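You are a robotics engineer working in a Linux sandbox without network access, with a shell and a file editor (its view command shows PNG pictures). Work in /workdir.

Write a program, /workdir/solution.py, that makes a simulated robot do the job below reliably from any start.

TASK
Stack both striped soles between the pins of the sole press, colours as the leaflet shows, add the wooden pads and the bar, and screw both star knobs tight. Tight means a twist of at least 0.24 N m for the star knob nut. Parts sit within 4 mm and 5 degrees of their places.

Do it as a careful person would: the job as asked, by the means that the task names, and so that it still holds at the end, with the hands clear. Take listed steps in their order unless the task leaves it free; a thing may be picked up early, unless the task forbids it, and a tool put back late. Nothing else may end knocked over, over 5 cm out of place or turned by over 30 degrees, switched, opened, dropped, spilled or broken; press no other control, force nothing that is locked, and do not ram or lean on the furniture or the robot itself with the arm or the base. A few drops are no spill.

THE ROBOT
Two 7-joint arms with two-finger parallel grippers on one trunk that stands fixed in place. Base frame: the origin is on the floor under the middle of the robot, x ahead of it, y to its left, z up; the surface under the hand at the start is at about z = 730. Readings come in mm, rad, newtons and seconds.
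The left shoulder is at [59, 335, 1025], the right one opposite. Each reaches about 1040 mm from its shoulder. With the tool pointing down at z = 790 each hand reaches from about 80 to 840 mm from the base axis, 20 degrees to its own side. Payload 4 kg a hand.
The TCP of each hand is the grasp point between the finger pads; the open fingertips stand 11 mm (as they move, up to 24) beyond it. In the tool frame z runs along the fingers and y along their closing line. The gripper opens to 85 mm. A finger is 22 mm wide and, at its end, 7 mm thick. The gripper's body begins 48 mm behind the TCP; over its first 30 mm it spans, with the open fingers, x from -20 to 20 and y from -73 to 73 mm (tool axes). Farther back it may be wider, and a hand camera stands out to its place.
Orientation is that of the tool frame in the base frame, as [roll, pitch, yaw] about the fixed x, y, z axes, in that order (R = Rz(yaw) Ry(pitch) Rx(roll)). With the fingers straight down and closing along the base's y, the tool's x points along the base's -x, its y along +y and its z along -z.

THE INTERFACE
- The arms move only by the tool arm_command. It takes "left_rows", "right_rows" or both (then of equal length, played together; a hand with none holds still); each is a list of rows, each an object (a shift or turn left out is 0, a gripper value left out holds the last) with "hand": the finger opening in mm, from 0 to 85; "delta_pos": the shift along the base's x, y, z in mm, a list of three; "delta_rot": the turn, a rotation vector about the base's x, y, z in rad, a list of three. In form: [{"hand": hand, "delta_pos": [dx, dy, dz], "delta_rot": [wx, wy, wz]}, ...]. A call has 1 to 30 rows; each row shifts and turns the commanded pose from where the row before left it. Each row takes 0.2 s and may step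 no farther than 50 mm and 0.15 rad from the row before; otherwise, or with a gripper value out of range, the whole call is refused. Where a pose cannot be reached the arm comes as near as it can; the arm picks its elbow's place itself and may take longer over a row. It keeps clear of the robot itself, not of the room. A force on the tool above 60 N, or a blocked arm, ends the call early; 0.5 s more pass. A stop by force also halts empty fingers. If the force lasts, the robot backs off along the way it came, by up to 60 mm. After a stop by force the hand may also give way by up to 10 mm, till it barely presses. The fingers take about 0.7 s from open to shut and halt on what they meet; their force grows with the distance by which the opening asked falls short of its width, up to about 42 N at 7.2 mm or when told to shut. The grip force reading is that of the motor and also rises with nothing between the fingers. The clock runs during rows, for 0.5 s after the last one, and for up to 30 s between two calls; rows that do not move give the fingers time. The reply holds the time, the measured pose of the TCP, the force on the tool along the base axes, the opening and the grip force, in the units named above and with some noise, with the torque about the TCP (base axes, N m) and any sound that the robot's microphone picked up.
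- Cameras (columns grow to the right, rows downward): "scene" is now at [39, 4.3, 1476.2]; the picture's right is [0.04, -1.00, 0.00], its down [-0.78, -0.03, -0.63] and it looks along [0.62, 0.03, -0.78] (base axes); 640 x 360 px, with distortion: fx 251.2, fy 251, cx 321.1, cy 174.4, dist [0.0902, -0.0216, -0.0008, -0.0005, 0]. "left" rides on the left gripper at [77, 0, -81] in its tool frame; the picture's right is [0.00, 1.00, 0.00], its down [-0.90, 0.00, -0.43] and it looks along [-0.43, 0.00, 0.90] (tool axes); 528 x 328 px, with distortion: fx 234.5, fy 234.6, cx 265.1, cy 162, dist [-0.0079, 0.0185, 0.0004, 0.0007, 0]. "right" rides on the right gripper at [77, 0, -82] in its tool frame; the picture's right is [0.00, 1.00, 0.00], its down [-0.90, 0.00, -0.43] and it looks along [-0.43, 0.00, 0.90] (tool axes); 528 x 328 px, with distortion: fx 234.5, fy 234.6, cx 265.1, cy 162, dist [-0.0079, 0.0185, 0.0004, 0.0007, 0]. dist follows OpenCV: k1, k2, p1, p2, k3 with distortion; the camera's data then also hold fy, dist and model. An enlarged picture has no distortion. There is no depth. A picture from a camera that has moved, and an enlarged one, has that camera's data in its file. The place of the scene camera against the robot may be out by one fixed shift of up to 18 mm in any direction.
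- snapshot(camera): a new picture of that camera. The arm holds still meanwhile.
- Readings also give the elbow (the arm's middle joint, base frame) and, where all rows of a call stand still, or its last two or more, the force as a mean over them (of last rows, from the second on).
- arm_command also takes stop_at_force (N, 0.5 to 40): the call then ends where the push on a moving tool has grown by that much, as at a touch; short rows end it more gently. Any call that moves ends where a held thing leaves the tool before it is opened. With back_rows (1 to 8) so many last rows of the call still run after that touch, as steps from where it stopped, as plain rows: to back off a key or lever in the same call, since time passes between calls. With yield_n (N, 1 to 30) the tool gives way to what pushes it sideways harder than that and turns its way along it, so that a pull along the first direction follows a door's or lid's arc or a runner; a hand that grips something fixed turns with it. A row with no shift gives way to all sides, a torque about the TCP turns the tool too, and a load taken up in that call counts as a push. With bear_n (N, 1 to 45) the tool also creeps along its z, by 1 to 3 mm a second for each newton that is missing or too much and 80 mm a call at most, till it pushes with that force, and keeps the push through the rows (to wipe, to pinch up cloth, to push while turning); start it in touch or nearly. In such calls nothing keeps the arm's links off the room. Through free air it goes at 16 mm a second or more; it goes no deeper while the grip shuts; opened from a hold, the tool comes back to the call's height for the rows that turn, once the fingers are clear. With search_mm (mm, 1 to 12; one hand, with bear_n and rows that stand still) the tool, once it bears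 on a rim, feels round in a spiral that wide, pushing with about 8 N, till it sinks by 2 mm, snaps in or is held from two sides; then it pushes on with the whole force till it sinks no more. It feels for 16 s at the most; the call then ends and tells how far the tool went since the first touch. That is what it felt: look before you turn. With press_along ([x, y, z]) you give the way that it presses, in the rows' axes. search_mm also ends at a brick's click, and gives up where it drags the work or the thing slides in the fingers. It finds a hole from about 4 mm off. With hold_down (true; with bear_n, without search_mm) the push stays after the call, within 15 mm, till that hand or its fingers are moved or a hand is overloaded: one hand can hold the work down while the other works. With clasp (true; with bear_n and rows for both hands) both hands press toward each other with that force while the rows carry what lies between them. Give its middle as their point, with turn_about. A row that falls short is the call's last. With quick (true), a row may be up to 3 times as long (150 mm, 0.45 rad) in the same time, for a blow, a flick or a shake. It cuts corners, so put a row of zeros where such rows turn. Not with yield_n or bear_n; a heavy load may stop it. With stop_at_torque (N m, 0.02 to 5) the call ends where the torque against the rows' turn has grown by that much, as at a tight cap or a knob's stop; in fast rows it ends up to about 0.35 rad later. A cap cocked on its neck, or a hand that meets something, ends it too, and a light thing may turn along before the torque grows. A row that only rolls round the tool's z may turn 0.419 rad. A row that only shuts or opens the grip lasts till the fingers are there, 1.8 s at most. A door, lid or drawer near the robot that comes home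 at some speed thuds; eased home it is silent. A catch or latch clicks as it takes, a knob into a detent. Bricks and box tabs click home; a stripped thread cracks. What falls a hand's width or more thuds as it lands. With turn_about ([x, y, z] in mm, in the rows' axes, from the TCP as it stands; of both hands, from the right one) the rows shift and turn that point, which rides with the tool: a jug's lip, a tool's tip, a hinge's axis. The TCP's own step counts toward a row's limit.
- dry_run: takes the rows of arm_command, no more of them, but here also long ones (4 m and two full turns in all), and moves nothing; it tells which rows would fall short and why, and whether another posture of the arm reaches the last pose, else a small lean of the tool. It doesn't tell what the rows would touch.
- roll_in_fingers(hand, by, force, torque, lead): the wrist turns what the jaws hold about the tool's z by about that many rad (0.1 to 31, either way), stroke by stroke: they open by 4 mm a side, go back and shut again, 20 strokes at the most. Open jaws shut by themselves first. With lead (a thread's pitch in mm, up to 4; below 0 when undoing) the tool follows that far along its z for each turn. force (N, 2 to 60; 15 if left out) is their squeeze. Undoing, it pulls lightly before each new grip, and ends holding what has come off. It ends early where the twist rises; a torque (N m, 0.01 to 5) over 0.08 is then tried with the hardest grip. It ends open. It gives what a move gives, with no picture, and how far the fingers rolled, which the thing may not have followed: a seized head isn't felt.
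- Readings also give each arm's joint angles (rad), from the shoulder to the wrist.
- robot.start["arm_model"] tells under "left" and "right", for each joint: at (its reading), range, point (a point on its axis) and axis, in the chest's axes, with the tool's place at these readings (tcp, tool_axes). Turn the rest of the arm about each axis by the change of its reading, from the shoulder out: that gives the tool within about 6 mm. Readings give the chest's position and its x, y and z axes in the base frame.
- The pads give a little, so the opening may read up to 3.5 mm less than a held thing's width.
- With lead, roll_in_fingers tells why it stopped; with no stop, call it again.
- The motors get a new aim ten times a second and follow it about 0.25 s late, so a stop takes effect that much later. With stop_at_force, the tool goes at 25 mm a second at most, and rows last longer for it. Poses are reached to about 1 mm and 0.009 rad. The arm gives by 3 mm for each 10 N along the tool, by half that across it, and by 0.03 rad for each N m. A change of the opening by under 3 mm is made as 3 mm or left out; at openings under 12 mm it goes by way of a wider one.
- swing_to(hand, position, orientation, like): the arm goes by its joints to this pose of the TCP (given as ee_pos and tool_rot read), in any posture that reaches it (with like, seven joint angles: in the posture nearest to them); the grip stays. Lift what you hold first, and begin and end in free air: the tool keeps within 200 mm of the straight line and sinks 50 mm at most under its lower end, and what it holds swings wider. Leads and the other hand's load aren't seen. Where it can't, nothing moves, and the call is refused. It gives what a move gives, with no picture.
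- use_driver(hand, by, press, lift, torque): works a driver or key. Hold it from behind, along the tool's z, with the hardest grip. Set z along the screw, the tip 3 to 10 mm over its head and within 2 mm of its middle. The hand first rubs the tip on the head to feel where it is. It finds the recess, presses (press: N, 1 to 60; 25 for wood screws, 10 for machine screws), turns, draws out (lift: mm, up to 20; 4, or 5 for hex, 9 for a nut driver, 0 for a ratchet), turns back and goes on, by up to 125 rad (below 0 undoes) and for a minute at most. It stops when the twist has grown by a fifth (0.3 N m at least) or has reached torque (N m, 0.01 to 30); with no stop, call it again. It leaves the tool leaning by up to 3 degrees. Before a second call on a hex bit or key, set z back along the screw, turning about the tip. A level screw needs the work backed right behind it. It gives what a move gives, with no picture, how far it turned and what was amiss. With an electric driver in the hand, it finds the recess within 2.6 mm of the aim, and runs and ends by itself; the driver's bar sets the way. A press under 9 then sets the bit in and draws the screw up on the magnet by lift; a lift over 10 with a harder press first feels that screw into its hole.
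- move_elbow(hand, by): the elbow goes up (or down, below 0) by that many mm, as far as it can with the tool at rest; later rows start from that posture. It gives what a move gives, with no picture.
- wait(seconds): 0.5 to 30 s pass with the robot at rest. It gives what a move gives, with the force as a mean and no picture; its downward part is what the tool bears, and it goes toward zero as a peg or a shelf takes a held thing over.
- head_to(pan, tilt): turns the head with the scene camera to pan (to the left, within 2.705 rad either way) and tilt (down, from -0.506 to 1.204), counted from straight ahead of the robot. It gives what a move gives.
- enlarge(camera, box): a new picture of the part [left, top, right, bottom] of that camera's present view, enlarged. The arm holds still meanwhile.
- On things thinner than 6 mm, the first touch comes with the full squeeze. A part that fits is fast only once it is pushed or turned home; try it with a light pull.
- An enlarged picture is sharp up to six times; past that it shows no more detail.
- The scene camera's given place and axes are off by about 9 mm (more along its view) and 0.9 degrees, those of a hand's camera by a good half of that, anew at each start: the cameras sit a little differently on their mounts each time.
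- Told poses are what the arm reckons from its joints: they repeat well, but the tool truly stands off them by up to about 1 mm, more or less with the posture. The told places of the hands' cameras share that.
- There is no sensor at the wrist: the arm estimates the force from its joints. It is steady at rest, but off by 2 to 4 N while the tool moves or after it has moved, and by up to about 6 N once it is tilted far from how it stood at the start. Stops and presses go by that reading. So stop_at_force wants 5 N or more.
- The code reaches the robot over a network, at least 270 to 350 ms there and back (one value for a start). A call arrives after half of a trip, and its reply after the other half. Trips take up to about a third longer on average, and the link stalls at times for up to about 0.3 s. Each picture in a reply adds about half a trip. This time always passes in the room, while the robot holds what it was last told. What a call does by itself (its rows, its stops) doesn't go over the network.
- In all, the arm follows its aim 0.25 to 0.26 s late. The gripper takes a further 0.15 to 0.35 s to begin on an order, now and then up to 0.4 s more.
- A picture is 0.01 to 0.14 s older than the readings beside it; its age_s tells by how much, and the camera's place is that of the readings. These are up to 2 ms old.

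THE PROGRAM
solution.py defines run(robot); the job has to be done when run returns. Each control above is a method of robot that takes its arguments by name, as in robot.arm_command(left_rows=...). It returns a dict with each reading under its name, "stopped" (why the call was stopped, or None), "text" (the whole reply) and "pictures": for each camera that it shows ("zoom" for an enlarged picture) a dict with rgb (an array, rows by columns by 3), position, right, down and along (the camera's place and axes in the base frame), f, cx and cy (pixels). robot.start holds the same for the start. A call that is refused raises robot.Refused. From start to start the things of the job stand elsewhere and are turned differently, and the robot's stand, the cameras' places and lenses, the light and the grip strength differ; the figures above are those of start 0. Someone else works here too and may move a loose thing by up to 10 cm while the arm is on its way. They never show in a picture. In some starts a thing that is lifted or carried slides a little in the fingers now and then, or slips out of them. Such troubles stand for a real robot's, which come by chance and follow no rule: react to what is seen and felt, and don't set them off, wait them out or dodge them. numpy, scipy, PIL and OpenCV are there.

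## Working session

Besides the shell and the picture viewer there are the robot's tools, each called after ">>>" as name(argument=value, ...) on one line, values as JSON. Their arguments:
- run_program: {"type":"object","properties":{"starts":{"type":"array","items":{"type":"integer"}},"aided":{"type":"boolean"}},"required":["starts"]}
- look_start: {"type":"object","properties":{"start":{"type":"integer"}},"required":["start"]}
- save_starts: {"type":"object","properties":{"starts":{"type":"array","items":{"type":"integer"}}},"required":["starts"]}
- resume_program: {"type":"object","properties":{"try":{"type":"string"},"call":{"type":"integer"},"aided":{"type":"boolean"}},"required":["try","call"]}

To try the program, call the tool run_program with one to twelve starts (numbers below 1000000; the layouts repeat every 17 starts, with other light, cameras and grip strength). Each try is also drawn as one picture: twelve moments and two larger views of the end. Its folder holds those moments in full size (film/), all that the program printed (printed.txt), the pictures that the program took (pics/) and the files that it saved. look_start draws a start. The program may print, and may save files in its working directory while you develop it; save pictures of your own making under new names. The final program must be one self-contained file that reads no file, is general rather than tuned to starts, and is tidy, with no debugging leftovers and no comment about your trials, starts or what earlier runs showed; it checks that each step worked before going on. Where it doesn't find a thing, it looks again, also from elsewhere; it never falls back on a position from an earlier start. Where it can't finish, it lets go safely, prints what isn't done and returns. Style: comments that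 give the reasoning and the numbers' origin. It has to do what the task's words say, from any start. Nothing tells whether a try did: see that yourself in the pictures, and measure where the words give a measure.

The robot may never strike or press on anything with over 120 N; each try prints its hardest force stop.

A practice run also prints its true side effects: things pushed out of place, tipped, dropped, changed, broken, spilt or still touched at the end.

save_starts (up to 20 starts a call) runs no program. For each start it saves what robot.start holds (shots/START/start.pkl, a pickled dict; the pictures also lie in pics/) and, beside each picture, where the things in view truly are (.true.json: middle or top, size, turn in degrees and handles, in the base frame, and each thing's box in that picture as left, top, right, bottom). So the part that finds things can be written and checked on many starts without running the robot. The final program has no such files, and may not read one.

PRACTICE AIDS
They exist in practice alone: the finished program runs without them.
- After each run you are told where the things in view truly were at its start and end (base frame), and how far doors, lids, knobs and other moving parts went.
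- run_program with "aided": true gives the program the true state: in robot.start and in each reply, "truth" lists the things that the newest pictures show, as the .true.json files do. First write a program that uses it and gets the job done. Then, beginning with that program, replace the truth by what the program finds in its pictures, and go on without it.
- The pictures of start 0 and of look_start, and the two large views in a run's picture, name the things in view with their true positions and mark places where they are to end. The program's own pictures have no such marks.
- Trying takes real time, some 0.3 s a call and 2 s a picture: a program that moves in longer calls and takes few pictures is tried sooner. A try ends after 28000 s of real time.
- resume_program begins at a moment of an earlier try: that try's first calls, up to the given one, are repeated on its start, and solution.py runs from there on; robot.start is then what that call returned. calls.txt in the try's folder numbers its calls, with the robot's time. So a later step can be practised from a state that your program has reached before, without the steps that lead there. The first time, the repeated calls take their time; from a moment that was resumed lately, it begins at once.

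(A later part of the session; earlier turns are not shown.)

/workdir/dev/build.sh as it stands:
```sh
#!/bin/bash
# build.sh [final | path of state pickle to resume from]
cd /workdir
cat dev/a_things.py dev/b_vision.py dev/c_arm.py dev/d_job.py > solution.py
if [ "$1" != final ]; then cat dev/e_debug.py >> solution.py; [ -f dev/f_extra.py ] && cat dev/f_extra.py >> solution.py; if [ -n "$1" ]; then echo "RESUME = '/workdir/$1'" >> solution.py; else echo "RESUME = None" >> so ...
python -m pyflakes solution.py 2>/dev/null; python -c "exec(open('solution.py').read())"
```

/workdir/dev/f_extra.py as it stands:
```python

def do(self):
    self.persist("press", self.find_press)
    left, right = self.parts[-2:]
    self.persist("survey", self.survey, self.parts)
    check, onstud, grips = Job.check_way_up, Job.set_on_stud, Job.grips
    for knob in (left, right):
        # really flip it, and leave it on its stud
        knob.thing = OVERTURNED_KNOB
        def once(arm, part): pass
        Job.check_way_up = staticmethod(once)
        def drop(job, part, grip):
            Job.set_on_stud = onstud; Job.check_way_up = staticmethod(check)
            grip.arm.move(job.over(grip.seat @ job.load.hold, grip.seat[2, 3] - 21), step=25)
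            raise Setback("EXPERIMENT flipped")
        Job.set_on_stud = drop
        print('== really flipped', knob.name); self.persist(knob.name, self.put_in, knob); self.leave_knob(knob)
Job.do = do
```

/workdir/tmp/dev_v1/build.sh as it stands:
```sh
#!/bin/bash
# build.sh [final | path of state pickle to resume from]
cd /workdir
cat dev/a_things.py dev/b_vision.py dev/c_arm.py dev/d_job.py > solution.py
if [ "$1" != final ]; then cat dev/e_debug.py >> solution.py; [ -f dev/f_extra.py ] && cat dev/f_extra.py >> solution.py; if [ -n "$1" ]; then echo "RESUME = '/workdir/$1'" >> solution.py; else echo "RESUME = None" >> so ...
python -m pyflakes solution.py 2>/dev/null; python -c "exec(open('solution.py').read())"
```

>>> run_program(starts=[141,7,13,1], aided=true)

```text
start 141: the program ran to its end; ended at 435 s after 175 calls; force stops 0; side effects: none; picture: runs/045_start141/film.png
truly, at the start (base frame, mm): black sole layer middle [755.0, 349.0, 745.0], turned 85.0 degrees; orange sole layer middle [583.0, 452.0, 745.0], turned 85.0 degrees; white sole layer middle [747.0, 261.0, 745.0], turned 85.0 degrees; blue sole layer middle [568.0, 276.0, 745.0], turned 85.0 degrees; yellow sole layer middle [762.0, 437.0, 745.0], turned 85.0 degrees; pressure pad middle [575.0, 364.0, 749.0], turned 85.0 degrees; black sole layer middle [576.0, -282.0, 745.0], turned -80.0 degrees; orange sole layer middle [769.0, -338.0, 745.0], turned -80.0 degrees; white sole layer middle [561.0, -196.0, 745.0], turned -80.0 degrees; blue sole layer middle [754.0, -251.0, 745.0], turned -80.0 degrees; yellow sole layer middle [591.0, -369.0, 745.0], turned -80.0 degrees; pressure pad middle [736.0, -143.0, 749.0], turned 100.0 degrees; press bar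 middle [794.0, 51.0, 737.0], turned -83.0 degrees; star knob nut middle [532.0, -59.0, 740.0], turned 135.0 degrees; star knob nut middle [487.0, 98.0, 740.0], turned -101.0 degrees; slatted rest middle [665.0, 357.0, 736.0], turned -95.0 degrees
truly, at the end (base frame, mm): black sole layer middle [755.0, 349.0, 745.0], turned 85.0 degrees; orange sole layer middle [583.0, 452.0, 745.0], turned 85.0 degrees; white sole layer middle [747.0, 261.0, 745.0], turned 85.0 degrees; blue sole layer middle [568.0, 276.0, 745.0], turned 85.0 degrees; yellow sole layer middle [762.0, 437.0, 745.0], turned 85.0 degrees; pressure pad middle [575.0, 364.0, 749.0], turned 85.0 degrees; black sole layer middle [576.0, -282.0, 745.0], turned -80.0 degrees; orange sole layer middle [769.0, -338.0, 745.0], turned -80.0 degrees; white sole layer middle [561.0, -196.0, 745.0], turned -80.0 degrees; blue sole layer middle [754.0, -251.0, 745.0], turned -80.0 degrees; yellow sole layer middle [591.0, -369.0, 745.0], turned -80.0 degrees; pressure pad middle [736.0, -143.0, 749.0], turned 100.0 degrees; press bar middle [794.0, 51.0, 737.0], turned -83.0 degrees; star knob nut middle [650.0, -86.0, 817.0], turned -7.0 degrees; star knob nut middle [650.0, 146.0, 818.0], turned 143.0 degrees; header card middle [645.0, -558.0, 805.0], turned 0.0 degrees
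, -7.0, 0), ('star', [650.0, 146.0, 818.0], 143.0, 0)]
.                                                                                                                                                                                                                                                                                                                                                                                                               
.                                                                                                                                                                                                                                                                                                                                                                                                               
.                                                                                                                                                                                                                                                                                                                                                                                                               
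.                                                                                                                                                                                                                                                                                                                                                                                                               
.                                                                                                                                                                                                                                                                                                                                                                                                               
.                                                                                                                                                                                                                                                                                                                                                                                                               
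END calls 174 t 434.2 cpu 33.660617257

start 7: the program ran to its end; ended at 284 s after 105 calls; force stops 0; side effects: none; picture: runs/045_start7/film.png
truly, at the start (base frame, mm): black sole layer middle [633.0, 175.0, 745.0], turned 88.0 degrees; orange sole layer middle [456.0, 269.0, 745.0], turned 88.0 degrees; white sole layer middle [629.0, 87.0, 745.0], turned 88.0 degrees; blue sole layer middle [450.0, 93.0, 745.0], turned 88.0 degrees; yellow sole layer middle [636.0, 263.0, 745.0], turned 88.0 degrees; pressure pad middle [453.0, 181.0, 749.0], turned 88.0 degrees; black sole layer middle [441.0, -429.0, 745.0], turned -90.0 degrees; orange sole layer middle [620.0, -518.0, 745.0], turned -90.0 degrees; white sole layer middle [441.0, -341.0, 745.0], turned -90.0 degrees; blue sole layer middle [621.0, -430.0, 745.0], turned -90.0 degrees; yellow sole layer middle [440.0, -517.0, 745.0], turned -90.0 degrees; pressure pad middle [621.0, -342.0, 749.0], turned -90.0 degrees; press bar middle [683.0, -113.0, 737.0], turned -92.0 degrees; star knob nut middle [368.0, -224.0, 740.0], turned -84.0 degrees; star knob nut middle [436.0, -134.0, 740.0], turned 39.0 degrees; slatted rest middle [531.0, -430.0, 736.0], turned -90.0 degrees
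truly, at the end (base frame, mm): black sole layer middle [633.0, 175.0, 745.0], turned 88.0 degrees; orange sole layer middle [456.0, 269.0, 745.0], turned 88.0 degrees; white sole layer middle [629.0, 87.0, 745.0], turned 88.0 degrees; blue sole layer middle [450.0, 93.0, 745.0], turned 88.0 degrees; yellow sole layer middle [636.0, 263.0, 745.0], turned 88.0 degrees; pressure pad middle [453.0, 181.0, 749.0], turned 88.0 degrees; black sole layer middle [441.0, -429.0, 745.0], turned -90.0 degrees; orange sole layer middle [620.0, -518.0, 745.0], turned -90.0 degrees; white sole layer middle [441.0, -341.0, 745.0], turned -90.0 degrees; blue sole layer middle [621.0, -430.0, 745.0], turned -90.0 degrees; yellow sole layer middle [440.0, -517.0, 745.0], turned -90.0 degrees; pressure pad middle [621.0, -342.0, 749.0], turned -90.0 degrees; press bar middle [683.0, -113.0, 737.0], turned -92.0 degrees; star knob nut middle [137.0, -87.0, 63.0], turned -117.0 degrees; star knob nut middle [436.0, -134.0, 740.0], turned 39.0 degrees; slatted rest middle [531.0, -430.0, 736.0], turned -90.0 degrees
117.0, 90), ('star', [436.0, -134.0, 740.0], 39.0, 0)]
.                                                                                                                                                                                                                                                                                                                                                                                                               
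.                                                                                                                                                                                                                                                                                                                                                                                                               
.                                                                                                                                                                                                                                                                                                                                                                                                               
.                                                                                                                                                                                                                                                                                                                                                                                                               
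.                                                                                                                                                                                                                                                                                                                                                                                                               
.                                                                                                                                                                                                                                                                                                                                                                                                               
END calls 105 t 282.9 cpu 54.437715107

start 13: the program ran to its end; ended at 392 s after 170 calls; force stops 0; side effects: none; picture: runs/045_start13/film.png
truly, at the start (base frame, mm): black sole layer middle [697.0, 213.0, 745.0], turned 91.0 degrees; orange sole layer middle [515.0, 297.0, 745.0], turned 91.0 degrees; white sole layer middle [700.0, 125.0, 745.0], turned 91.0 degrees; blue sole layer middle [520.0, 121.0, 745.0], turned 91.0 degrees; yellow sole layer middle [695.0, 301.0, 745.0], turned 91.0 degrees; pressure pad middle [517.0, 209.0, 749.0], turned 91.0 degrees; black sole layer middle [496.0, -466.0, 745.0], turned -82.0 degrees; orange sole layer middle [686.0, -530.0, 745.0], turned -82.0 degrees; white sole layer middle [484.0, -379.0, 745.0], turned -82.0 degrees; blue sole layer middle [674.0, -442.0, 745.0], turned -82.0 degrees; yellow sole layer middle [507.0, -553.0, 745.0], turned -82.0 degrees; pressure pad middle [662.0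, -355.0, 749.0], turned -82.0 degrees; press bar middle [721.0, -102.0, 737.0], turned -95.0 degrees; star knob nut middle [411.0, -146.0, 740.0], turned -94.0 degrees; star knob nut middle [434.0, -276.0, 740.0], turned 88.0 degrees; slatted rest middle [608.0, 211.0, 736.0], turned -89.0 degrees
truly, at the end (base frame, mm): black sole layer middle [697.0, 213.0, 745.0], turned 91.0 degrees; orange sole layer middle [515.0, 297.0, 745.0], turned 91.0 degrees; white sole layer middle [700.0, 125.0, 745.0], turned 91.0 degrees; blue sole layer middle [520.0, 121.0, 745.0], turned 91.0 degrees; yellow sole layer middle [695.0, 301.0, 745.0], turned 91.0 degrees; pressure pad middle [517.0, 209.0, 749.0], turned 91.0 degrees; black sole layer middle [496.0, -466.0, 745.0], turned -82.0 degrees; orange sole layer middle [686.0, -530.0, 745.0], turned -82.0 degrees; white sole layer middle [484.0, -379.0, 745.0], turned -82.0 degrees; blue sole layer middle [674.0, -442.0, 745.0], turned -82.0 degrees; yellow sole layer middle [507.0, -553.0, 745.0], turned -82.0 degrees; pressure pad middle [662.0, -355.0, 749.0], turned -82.0 degrees; press bar middle [721.0, -102.0, 737.0], turned -95.0 degrees; star knob nut middle [550.0, -236.0, 817.0], turned -71.0 degrees; star knob nut middle [550.0, -4.0, 818.0], turned -73.0 degrees; header card middle [545.0, -708.0, 805.0], turned 0.0 degrees
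, -71.0, 0), ('star', [550.0, -4.0, 818.0], -73.0, 0)]
.                                                                                                                                                                                                                                                                                                                                                                                                               
.                                                                                                                                                                                                                                                                                                                                                                                                               
.                                                                                                                                                                                                                                                                                                                                                                                                               
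.                                                                                                                                                                                                                                                                                                                                                                                                               
.                                                                                                                                                                                                                                                                                                                                                                                                               
.                                                                                                                                                                                                                                                                                                                                                                                                               
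END calls 169 t 391.2 cpu 31.937591328

start 1: the program ran to its end; ended at 514 s after 211 calls; force stops 0; side effects: none; picture: runs/045_start1/film.png
truly, at the start (base frame, mm): black sole layer middle [772.0, 235.0, 745.0], turned 82.0 degrees; orange sole layer middle [605.0, 346.0, 745.0], turned 82.0 degrees; white sole layer middle [760.0, 148.0, 745.0], turned 82.0 degrees; blue sole layer middle [582.0, 172.0, 745.0], turned 82.0 degrees; yellow sole layer middle [784.0, 322.0, 745.0], turned 82.0 degrees; pressure pad middle [594.0, 259.0, 749.0], turned 82.0 degrees; black sole layer middle [546.0, -394.0, 745.0], turned -81.0 degrees; orange sole layer middle [737.0, -455.0, 745.0], turned -81.0 degrees; white sole layer middle [533.0, -307.0, 745.0], turned -81.0 degrees; blue sole layer middle [724.0, -368.0, 745.0], turned -81.0 degrees; yellow sole layer middle [559.0, -481.0, 745.0], turned -81.0 degrees; pressure pad middle [711.0, -280.0, 749.0], turned -81.0 degrees; press bar middle [781.0, -55.0, 737.0], turned -98.0 degrees; star knob nut middle [537.0, -70.0, 740.0], turned 99.0 degrees; star knob nut middle [475.0, -178.0, 740.0], turned 154.0 degrees
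truly, at the end (base frame, mm): black sole layer middle [772.0, 235.0, 745.0], turned 82.0 degrees; orange sole layer middle [605.0, 346.0, 745.0], turned 82.0 degrees; white sole layer middle [760.0, 148.0, 745.0], turned 82.0 degrees; blue sole layer middle [582.0, 172.0, 745.0], turned 82.0 degrees; yellow sole layer middle [784.0, 322.0, 745.0], turned 82.0 degrees; pressure pad middle [594.0, 259.0, 749.0], turned 82.0 degrees; black sole layer middle [546.0, -394.0, 745.0], turned -81.0 degrees; orange sole layer middle [737.0, -455.0, 745.0], turned -81.0 degrees; white sole layer middle [533.0, -307.0, 745.0], turned -81.0 degrees; blue sole layer middle [724.0, -368.0, 745.0], turned -81.0 degrees; yellow sole layer middle [559.0, -481.0, 745.0], turned -81.0 degrees; pressure pad middle [711.0, -280.0, 749.0], turned -81.0 degrees; press bar middle [781.0, -55.0, 737.0], turned -98.0 degrees; star knob nut middle [650.0, -186.0, 817.0], turned -144.0 degrees; star knob nut middle [650.0, 46.0, 818.0], turned 143.0 degrees; header card middle [645.0, -658.0, 805.0], turned 0.0 degrees
 -144.0, 0), ('star', [650.0, 46.0, 818.0], 143.0, 0)]
.                                                                                                                                                                                                                                                                                                                                                                                                               
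.                                                                                                                                                                                                                                                                                                                                                                                                               
.                                                                                                                                                                                                                                                                                                                                                                                                               
.                                                                                                                                                                                                                                                                                                                                                                                                               
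.                                                                                                                                                                                                                                                                                                                                                                                                               
.                                                                                                                                                                                                                                                                                                                                                                                                               
END calls 208 t 513.4 cpu 38.297733628
```

```bash
cd /workdir; rm dev/f_extra.py; dev/build.sh final; for s in 141 13 1 7; do echo "#### $s"; sed -n '/== really/,$p' runs/045_start$s/printed.txt | grep -E "^==|^The |OVERLOOK|REFUSED|STOP|FAILED|Error|Stopped|SWING" | cut -c1-170; done; sed -n '/== really/,$p' runs/045_start7/printed.txt | head -14 | cut -c1-220; grep -E "K \[" runs/040_start118/printed.txt | cut -c1-150 | head -8
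```

```text
#### 141
== really flipped left knob
The left knob: it has moved.
   REFUSED 55 swing_to right [ 500.  -30. 1022.] [1.51, -1.52, -3.08]
   SWING 57 left [ 500.  160. 1020.] [-0.44, 0.87, -0.2, 1.8, -1.22, 1.58, 1.13] [348.9, 472.1, 1295.1] 85.3
   SWING 64 right [ 380. -500. 1020.] [-0.55, 0.17, -0.06, 1.76, 0.01, 1.21, 0.08] [116.1, -369.9, 1440.2] 84.8
   SWING 66 left [ 380.  500. 1020.] [-0.45, 0.16, 0.05, 1.77, -0.0, 1.21, 0.09] [118.9, 364.0, 1439.9] 35.1
The left knob: EXPERIMENT flipped.
The left knob: it lies the other way up than it seemed.
   SWING 93 left [ 500.   26. 1018.] [-0.7, 1.38, -1.25, 1.85, -0.75, 0.6, 2.33] [370.1, 601.9, 1110.1] 35.1
   SWING 95 right [ 500. -160. 1020.] [-0.43, 0.87, -0.19, 1.8, -1.23, 1.59, 1.09] [350.0, -470.1, 1296.2] 84.8
   SWING 103 left [ 380.  500. 1020.] [-0.53, 0.16, -0.04, 1.77, 0.0, 1.21, 0.09] [115.9, 369.1, 1440.1] 85.3
   SWING 106 right [ 380. -500. 1020.] [-0.47, 0.16, 0.02, 1.76, -0.0, 1.22, 0.1] [119.0, -366.0, 1440.0] 35.1
The left knob: it is turned over, but has to be laid down for the other hand.
== really flipped right knob
The right knob: EXPERIMENT flipped.
   STOP call 165 arm_command stopped in row 7 (right hand): the force on the tool changed by as much as was asked; the commanded pose now lies on the row's line, as far a
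#### 13
== really flipped left knob
   REFUSED 49 swing_to right [ 501.  -28. 1022.] [-0.16, -1.56, -1.41]
   SWING 51 left [ 500.  160. 1020.] [-0.43, 0.87, -0.18, 1.81, -1.23, 1.59, 1.08] [349.9, 468.2, 1296.9] 85.2
   SWING 59 right [ 380. -500. 1020.] [-0.55, 0.17, -0.07, 1.76, 0.01, 1.21, 0.08] [116.1, -370.0, 1440.0] 85.2
   SWING 62 left [ 380.  500. 1020.] [-0.48, 0.16, 0.02, 1.77, -0.0, 1.21, 0.1] [117.1, 366.1, 1440.0] 35.1
The left knob: EXPERIMENT flipped.
   STOP call 67 arm_command stopped in row 11 (left hand): the force on the tool changed by as much as was asked; the commanded pose now lies on the row's line, as far al
== really flipped right knob
   SWING 105 left [ 500.   27. 1019.] [-0.7, 1.33, -1.24, 1.86, -0.78, 0.6, 2.25] [367.0, 598.9, 1129.1] 35.1
   SWING 107 right [ 500. -160. 1020.] [-0.43, 0.87, -0.18, 1.81, -1.23, 1.59, 1.02] [349.2, -469.1, 1297.2] 85.2
   SWING 114 left [ 380.  500. 1020.] [-0.51, 0.16, -0.01, 1.77, -0.0, 1.21, 0.1] [116.9, 367.8, 1440.0] 84.9
   SWING 117 right [ 380. -500. 1020.] [-0.48, 0.16, 0.02, 1.77, -0.0, 1.21, 0.1] [118.0, -365.9, 1440.0] 35.1
The right knob: EXPERIMENT flipped.
   STOP call 122 arm_command stopped in row 12 (right hand): the force on the tool changed by as much as was asked; the commanded pose now lies on the row's line, as far 
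  [127 t297] look right knob FAILED sup 0.63 n13 [ 508.1 -126.   763.4] [-13.81, -10.26, -26.42] err [ 0.3 -3.8  1.4] true yaw -156.0 tilt 180  | seat [-41.2 110.7 -57.6]
The right knob: it is not where it was.
OVERLOOK [129] right knob^ [0.63, 1.0] [ 548.8 -236.   827.7] sup 1.00 n8 [ 508.7 -125.6  763.8] [-0.03, 0.39, -12.54] err [-0.4 -0.6  1.3] true yaw -156.0 tilt 180 cpu 0
   SWING 142 left [ 500.   26. 1019.] [-0.7, 1.36, -1.25, 1.86, -0.76, 0.59, 2.3] [367.9, 599.9, 1120.0] 34.5
   SWING 144 right [ 500. -160. 1020.] [-0.44, 0.87, -0.19, 1.8, -1.22, 1.58, 1.09] [349.0, -471.0, 1295.8] 85.2
   SWING 152 left [ 380.  500. 1020.] [-0.55, 0.16, -0.06, 1.76, 0.01, 1.22, 0.08] [116.0, 369.9, 1440.1] 85.2
   SWING 155 right [ 380. -500. 1020.] [-0.48, 0.16, 0.01, 1.76, 0.0, 1.21, 0.1] [118.2, -366.0, 1440.0] 34.8
   STOP call 161 arm_command stopped in row 10 (right hand): the force on the tool changed by as much as was asked; the commanded pose now lies on the row's line, as far 
#### 1
== really flipped left knob
   SWING 48 right [ 500.  -29. 1022.] [-0.69, 1.29, -1.2, 1.86, -0.84, 0.64, 2.29] [365.0, -593.0, 1147.0] 35.3
   SWING 50 left [ 500.  160. 1020.] [-0.43, 0.87, -0.18, 1.81, -1.23, 1.59, 1.01] [349.9, 470.1, 1296.0] 85.3
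   SWING 57 right [ 380. -500. 1020.] [-0.51, 0.16, -0.02, 1.77, 0.0, 1.21, 0.09] [116.9, -367.9, 1439.9] 85.0
   SWING 59 left [ 380.  500. 1020.] [-0.46, 0.16, 0.05, 1.77, -0.01, 1.22, 0.1] [119.0, 364.9, 1440.2] 35.3
The left knob: EXPERIMENT flipped.
  [69 t187] look left knob FAILED sup 0.56 n13 [657.1  39.6 769.6] [-0.75, 1.21, -19.28] err [ 6.9 -6.5  7.1] true yaw 142.0 tilt 180  | seat [  6.8  -6.1 -51.7]
The left knob: it is not where it was.
OVERLOOK [71] left knob^ [0.62, 0.67] [650.3  45.8 822.3] sup 0.67 n120 [661.8  43.7 773.9] [-15.43, 20.71, -21.33] err [ 7.7 -4.3 12.4] true yaw 142.0 tilt 180 cpu 2.1
OVERLOOK [77] left knob^ [0.54, 0.65] [539.6 -69.6 742.3] sup 0.65 n120 [435.   25.5 740.7] [-0.84, -56.09, 1.39] err [-93.3  95.5  -5.2] true yaw 99.0 tilt 0 cpu 2.1
OVERLOOK [79] left knob^ [0.7, 0.86] [739.6 -70.8 742.5] sup 0.86 n8 [651.1  44.5 763.6] [1.01, 0.28, -2.38] err [ 1.1 -1.3  1.1] true yaw 142.0 tilt 180 cpu 0.2
   REFUSED 90 swing_to right [ 500.  -27. 1018.] [1.16, -1.52, -2.73]
   SWING 92 left [ 500.  160. 1020.] [-0.44, 0.87, -0.19, 1.8, -1.23, 1.58, 1.12] [349.0, 470.9, 1297.0] 85.0
   SWING 100 right [ 380. -500. 1020.] [-0.48, 0.16, 0.02, 1.77, -0.0, 1.21, 0.1] [118.9, -365.9, 1440.2] 85.3
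   SWING 103 left [ 380.  500. 1020.] [-0.45, 0.16, 0.05, 1.77, -0.01, 1.21, 0.1] [119.1, 364.0, 1440.0] 35.6
== really flipped right knob
   REFUSED 128 swing_to left [ 500.   30. 1023.] [1.22, -1.55, 0.35]
   SWING 130 right [ 500. -160. 1020.] [-0.44, 0.87, -0.2, 1.8, -1.23, 1.58, 1.04] [348.9, -471.0, 1296.0] 85.3
   SWING 137 left [ 380.  500. 1020.] [-0.46, 0.16, 0.04, 1.77, -0.01, 1.21, 0.11] [117.9, 364.8, 1440.1] 85.3
   SWING 140 right [ 380. -500. 1020.] [-0.45, 0.16, 0.05, 1.77, -0.01, 1.22, 0.1] [118.9, -364.0, 1440.1] 34.9
The right knob: EXPERIMENT flipped.
The right knob: it lies the other way up than it seemed.
   REFUSED 166 swing_to right [ 500.  -26. 1020.] [1.88, -1.52, 2.83]
   SWING 168 left [ 500.  160. 1020.] [-0.44, 0.87, -0.19, 1.8, -1.23, 1.59, 1.12] [350.0, 470.2, 1296.0] 85.3
   SWING 175 right [ 380. -500. 1020.] [-0.46, 0.17, 0.04, 1.76, -0.01, 1.22, 0.1] [120.0, -366.1, 1440.1] 85.3
   SWING 178 left [ 380.  500. 1020.] [-0.45, 0.16, 0.04, 1.77, -0.0, 1.21, 0.1] [117.9, 364.0, 1440.0] 34.6
The right knob: it is turned over, but has to be laid down for the other hand.
   STOP call 182 arm_command stopped in row 29 (left hand): the force on the tool changed by as much as was asked; the commanded pose now lies on the row's line, as far a
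#### 7
== really flipped left knob
   SWING 50 right [ 500.  -29. 1021.] [-0.7, 1.32, -1.24, 1.86, -0.76, 0.6, 2.31] [364.1, -599.9, 1135.2] 35.2
   SWING 52 left [ 500.  160. 1020.] [-0.4, 0.87, -0.14, 1.81, -1.25, 1.62, 1.12] [352.0, 459.8, 1298.0] 85.2
   SWING 59 right [ 380. -500. 1020.] [-0.51, 0.16, -0.02, 1.77, 0.0, 1.21, 0.09] [117.0, -368.1, 1440.2] 85.2
   SWING 62 left [ 380.  500. 1020.] [-0.48, 0.16, 0.02, 1.77, -0.01, 1.21, 0.1] [117.8, 365.8, 1439.9] 35.2
The left knob: EXPERIMENT flipped.
   STOP call 67 arm_command stopped in row 12 (left hand): the force on the tool changed by as much as was asked; the commanded pose now lies on the row's line, as far al
  [72 t192] look left knob FAILED sup 0.46 n13 [627.5  -4.9 765.5] [4.96, 7.73, -14.56] err [190.2 130.1  15.1] true yaw 39.0 tilt 0  | seat [ 78.5  -1.4 -56.2]
The left knob: it is not where it was.
OVERLOOK [75] left knob [0.54, 0.51] [547.8  -4.7 829.8] sup 0.54 n120 [628.3   2.6 759.6] [18.18, -9.31, -14.64] err [194.4 139.6   9.8] true yaw 39.0 tilt 0 cpu 2.3
OVERLOOK [81] left knob [0.58, 0.55] [ 439.3 -120.   742.6] sup 0.58 n120 [331.1 -30.5 724.7] [13.56, -54.58, -25.53] err [-96.2 103.5 -21.2] true yaw 39.0 tilt 0 cpu 2.4
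OVERLOOK [83] left knob^ [0.5, 0.57] [ 639.3 -119.5  742.7] sup 0.57 n120 [ 550.3 -123.   704.3] [-5.8, -60.82, 19.38] err [123.4  11.8 -40.8] true yaw 39.0 tilt 0 cpu 2.
OVERLOOK [86] left knob^ [0.53, 0.57] [438.7  80.  742.5] sup 0.57 n120 [463.5 168.6 817.1] [52.97, 17.04, -12.96] err [ 25.9 311.1  71.2] true yaw 39.0 tilt 0 cpu 2.1
OVERLOOK [88] left knob [0.66, 0.57] [638.7  80.5 742.6] sup 0.66 n120 [552.5 181.2 687.4] [-61.62, -16.94, -13.25] err [117.8 305.8 -57.3] true yaw 39.0 tilt 0 cpu 2.4
OVERLOOK [91] left knob [0.55, 0.55] [ 439.8 -320.   742.7] sup 0.55 n120 [ 474.4 -245.7  766.9] [-8.17, 13.0, 25.35] err [  36.4 -113.7   16.8] true yaw 39.0 tilt 0 cpu 
OVERLOOK [93] left knob^ [0.57, 0.6] [ 639.8 -319.5  742.8] sup 0.60 n120 [ 745.  -284.3  795.5] [-7.72, -18.0, 17.35] err [ 312.4 -151.1   45.6] true yaw 39.0 tilt 0 cpu
OVERLOOK [96] left knob^ [0.57, 0.65] [438.2 280.  742.4] sup 0.65 n120 [336.  176.5 744. ] [1.71, -54.75, -2.75] err [-91.5 310.5  -2.1] true yaw 39.0 tilt 0 cpu 2.3
OVERLOOK [98] left knob [0.64, 0.5] [638.2 280.5 742.5] sup 0.64 n120 [495.8 227.8 765.7] [1.57, 3.16, -39.34] err [ 59.4 362.3  15.2] true yaw 39.0 tilt 0 cpu 2.3
OVERLOOK [101] left knob [0.62, 0.54] [ 440.4 -520.   742.8] sup 0.62 n120 [ 465.  -441.2  700. ] [-68.07, -3.29, 1.76] err [  29.7 -316.9  -44. ] true yaw 39.0 tilt 0 cp
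OVERLOOK [103] left knob [0.57, 0.54] [ 640.4 -519.5  742.9] sup 0.57 n120 [ 640.4 -430.   808. ] [11.3, 17.9, 2.45] err [ 201.1 -294.1   58.2] true yaw 39.0 tilt 0 cpu 2
Stopped: the left knob is nowhere to be seen.
== really flipped left knob
GRIP left knob right hold [-0.   0.   4.9] [-0.0, -0.0, 18.0] roll [0. 0. 0.] cpu 0.0 [-1.155, 0.248, -0.822, 1.745, 0.192, 1.232, -0.115]
  [39 t108] look left knob^ sup 0.83 n3 [ 370.  -222.9  757.6] [-2.35, 11.22, -10.38] err [-0.   0.9  7.4] true yaw -84.0 tilt 0  | seat [-179.  -219.7  -64.2]
GRIP left knob right hold [-0.   0.   4.9] [-0.0, -0.0, 18.0] roll [0. 0. 0.] cpu 0.0 [-0.319, 0.483, -0.843, 2.126, 0.503, 0.757, -0.721]
      free [ 371.1 -223.1  758.2] [-1.41, 12.33, -9.72] 0.86
  [41 t110] look left knob^ sup 0.79 n3 [ 370.4 -223.1  763.7] [0.0, -0.0, -11.58] err [ 2.4  0.9 13.2] true yaw -84.0 tilt 0  | seat [-178.6 -219.9  -58.1]
      free [ 368.9 -223.7  760.8] [0.24, -1.16, -11.73] 0.79
  [43 t113] look left knob^ sup 0.80 n9 [ 370.6 -223.5  763.7] [0.0, -0.0, -11.26] err [ 2.6  0.5 13.2] true yaw -84.0 tilt 0  | seat [-178.4 -220.3  -58.1]
      reach [ 370.6 -223.5  768.7] [0.0, -0.0, 6.74] aside 0.0 room 4.7
  [48 t124] hand left knob^ sup 0.78 n32 [ 369.1 -223.7  854.5] [0.1, -0.36, -11.74] err [ 1.1  0.4 10. ] true yaw -84.0 tilt 0 | hold [1.4 0.3 8.2] [-0.05, 0.48, 18.58] gap 35.2 f 20.8 | seat [-180.1 -220.4   32.6]
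   SWING 50 right [ 500.  -29. 1021.] [-0.7, 1.32, -1.24, 1.86, -0.76, 0.6, 2.31] [364.1, -599.9, 1135.2] 35.2
GRIP left knob left hold [-0.   0.  11.4] [-0.0, -0.0, 72.0] roll [0. 0. 0.] cpu 0.0 [-0.314, 0.162, 0.209, 1.772, -0.037, 1.216, 0.133]
   SWING 52 left [ 500.  160. 1020.] [-0.4, 0.87, -0.14, 1.81, -1.25, 1.62, 1.12] [352.0, 459.8, 1298.0] 85.2
   SWING 59 right [ 380. -500. 1020.] [-0.51, 0.16, -0.02, 1.77, 0.0, 1.21, 0.09] [117.0, -368.1, 1440.2] 85.2
OVERLOOK [309] bar [0.91] [829.9 -31.7 836.5] sup 0.91 n4 [834.1 -30.3 744.4] [-2.89, -3.88, -5.75]  cpu 0.7
OVERLOOK [343] left knob [0.92, 0.74] [491.  -97.5 750.9] sup 0.92 n8 [ 517.4 -191.4  750.3] [1.58, -0.63, 17.2]  cpu 0.2
   K [365 t855] left knob sup 0.92 n1 yaw 2.9  | seat [-0.3 -0.2  2.6] gap 70
   K [389 t1046] right knob sup 0.95 n1 yaw 63.4  | seat [-0.3  0.1  1.3] gap 70
   K [406 t1173] left knob sup 0.77 n3 yaw 54.8  | seat [1.7 0.1 1.3] gap 70
   K [417 t1262] right knob sup 0.95 n1 yaw 71.4  | seat [ 1.  -0.4  0.7] gap 70
   K [423 t1278] left knob sup 0.93 n1 yaw 54.8  | seat [ 1.4 -0.4  1.2] gap 70
   K [431 t1289] left knob sup 0.89 n1 yaw 45.8  | seat [ 1.7 -0.5  1. ] gap 70
```

```bash
cd /workdir; ls dev/f_extra.py 2>&1; dev/build.sh final; awk 'length>120' solution.py; grep -nE "DEBUG|pickle|open\(|truth|EXPERIMENT|start [0-9]|run [0-9]" solution.py; diff keep/final_043.py solution.py; cp solution.py keep/final_046.py
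```

```text
ls: cannot access 'dev/f_extra.py': No such file or directory
831a832
>     first_pose: np.ndarray = None  # where it was first seen
840a842,843
>             if self.first_pose is None:
>                 self.first_pose = levelled(found.pose)
1186a1190,1191
>             if not any(self.grips(offered, [taker])):  # an upright hand may not reach the far stud
>                 offered.seat = inverse(self.press) @ part.first_pose
1197a1203,1204
>             if offered.seat is not part.seat:
>                 raise Setback("it is turned over, but has to be laid down for the other hand")
```

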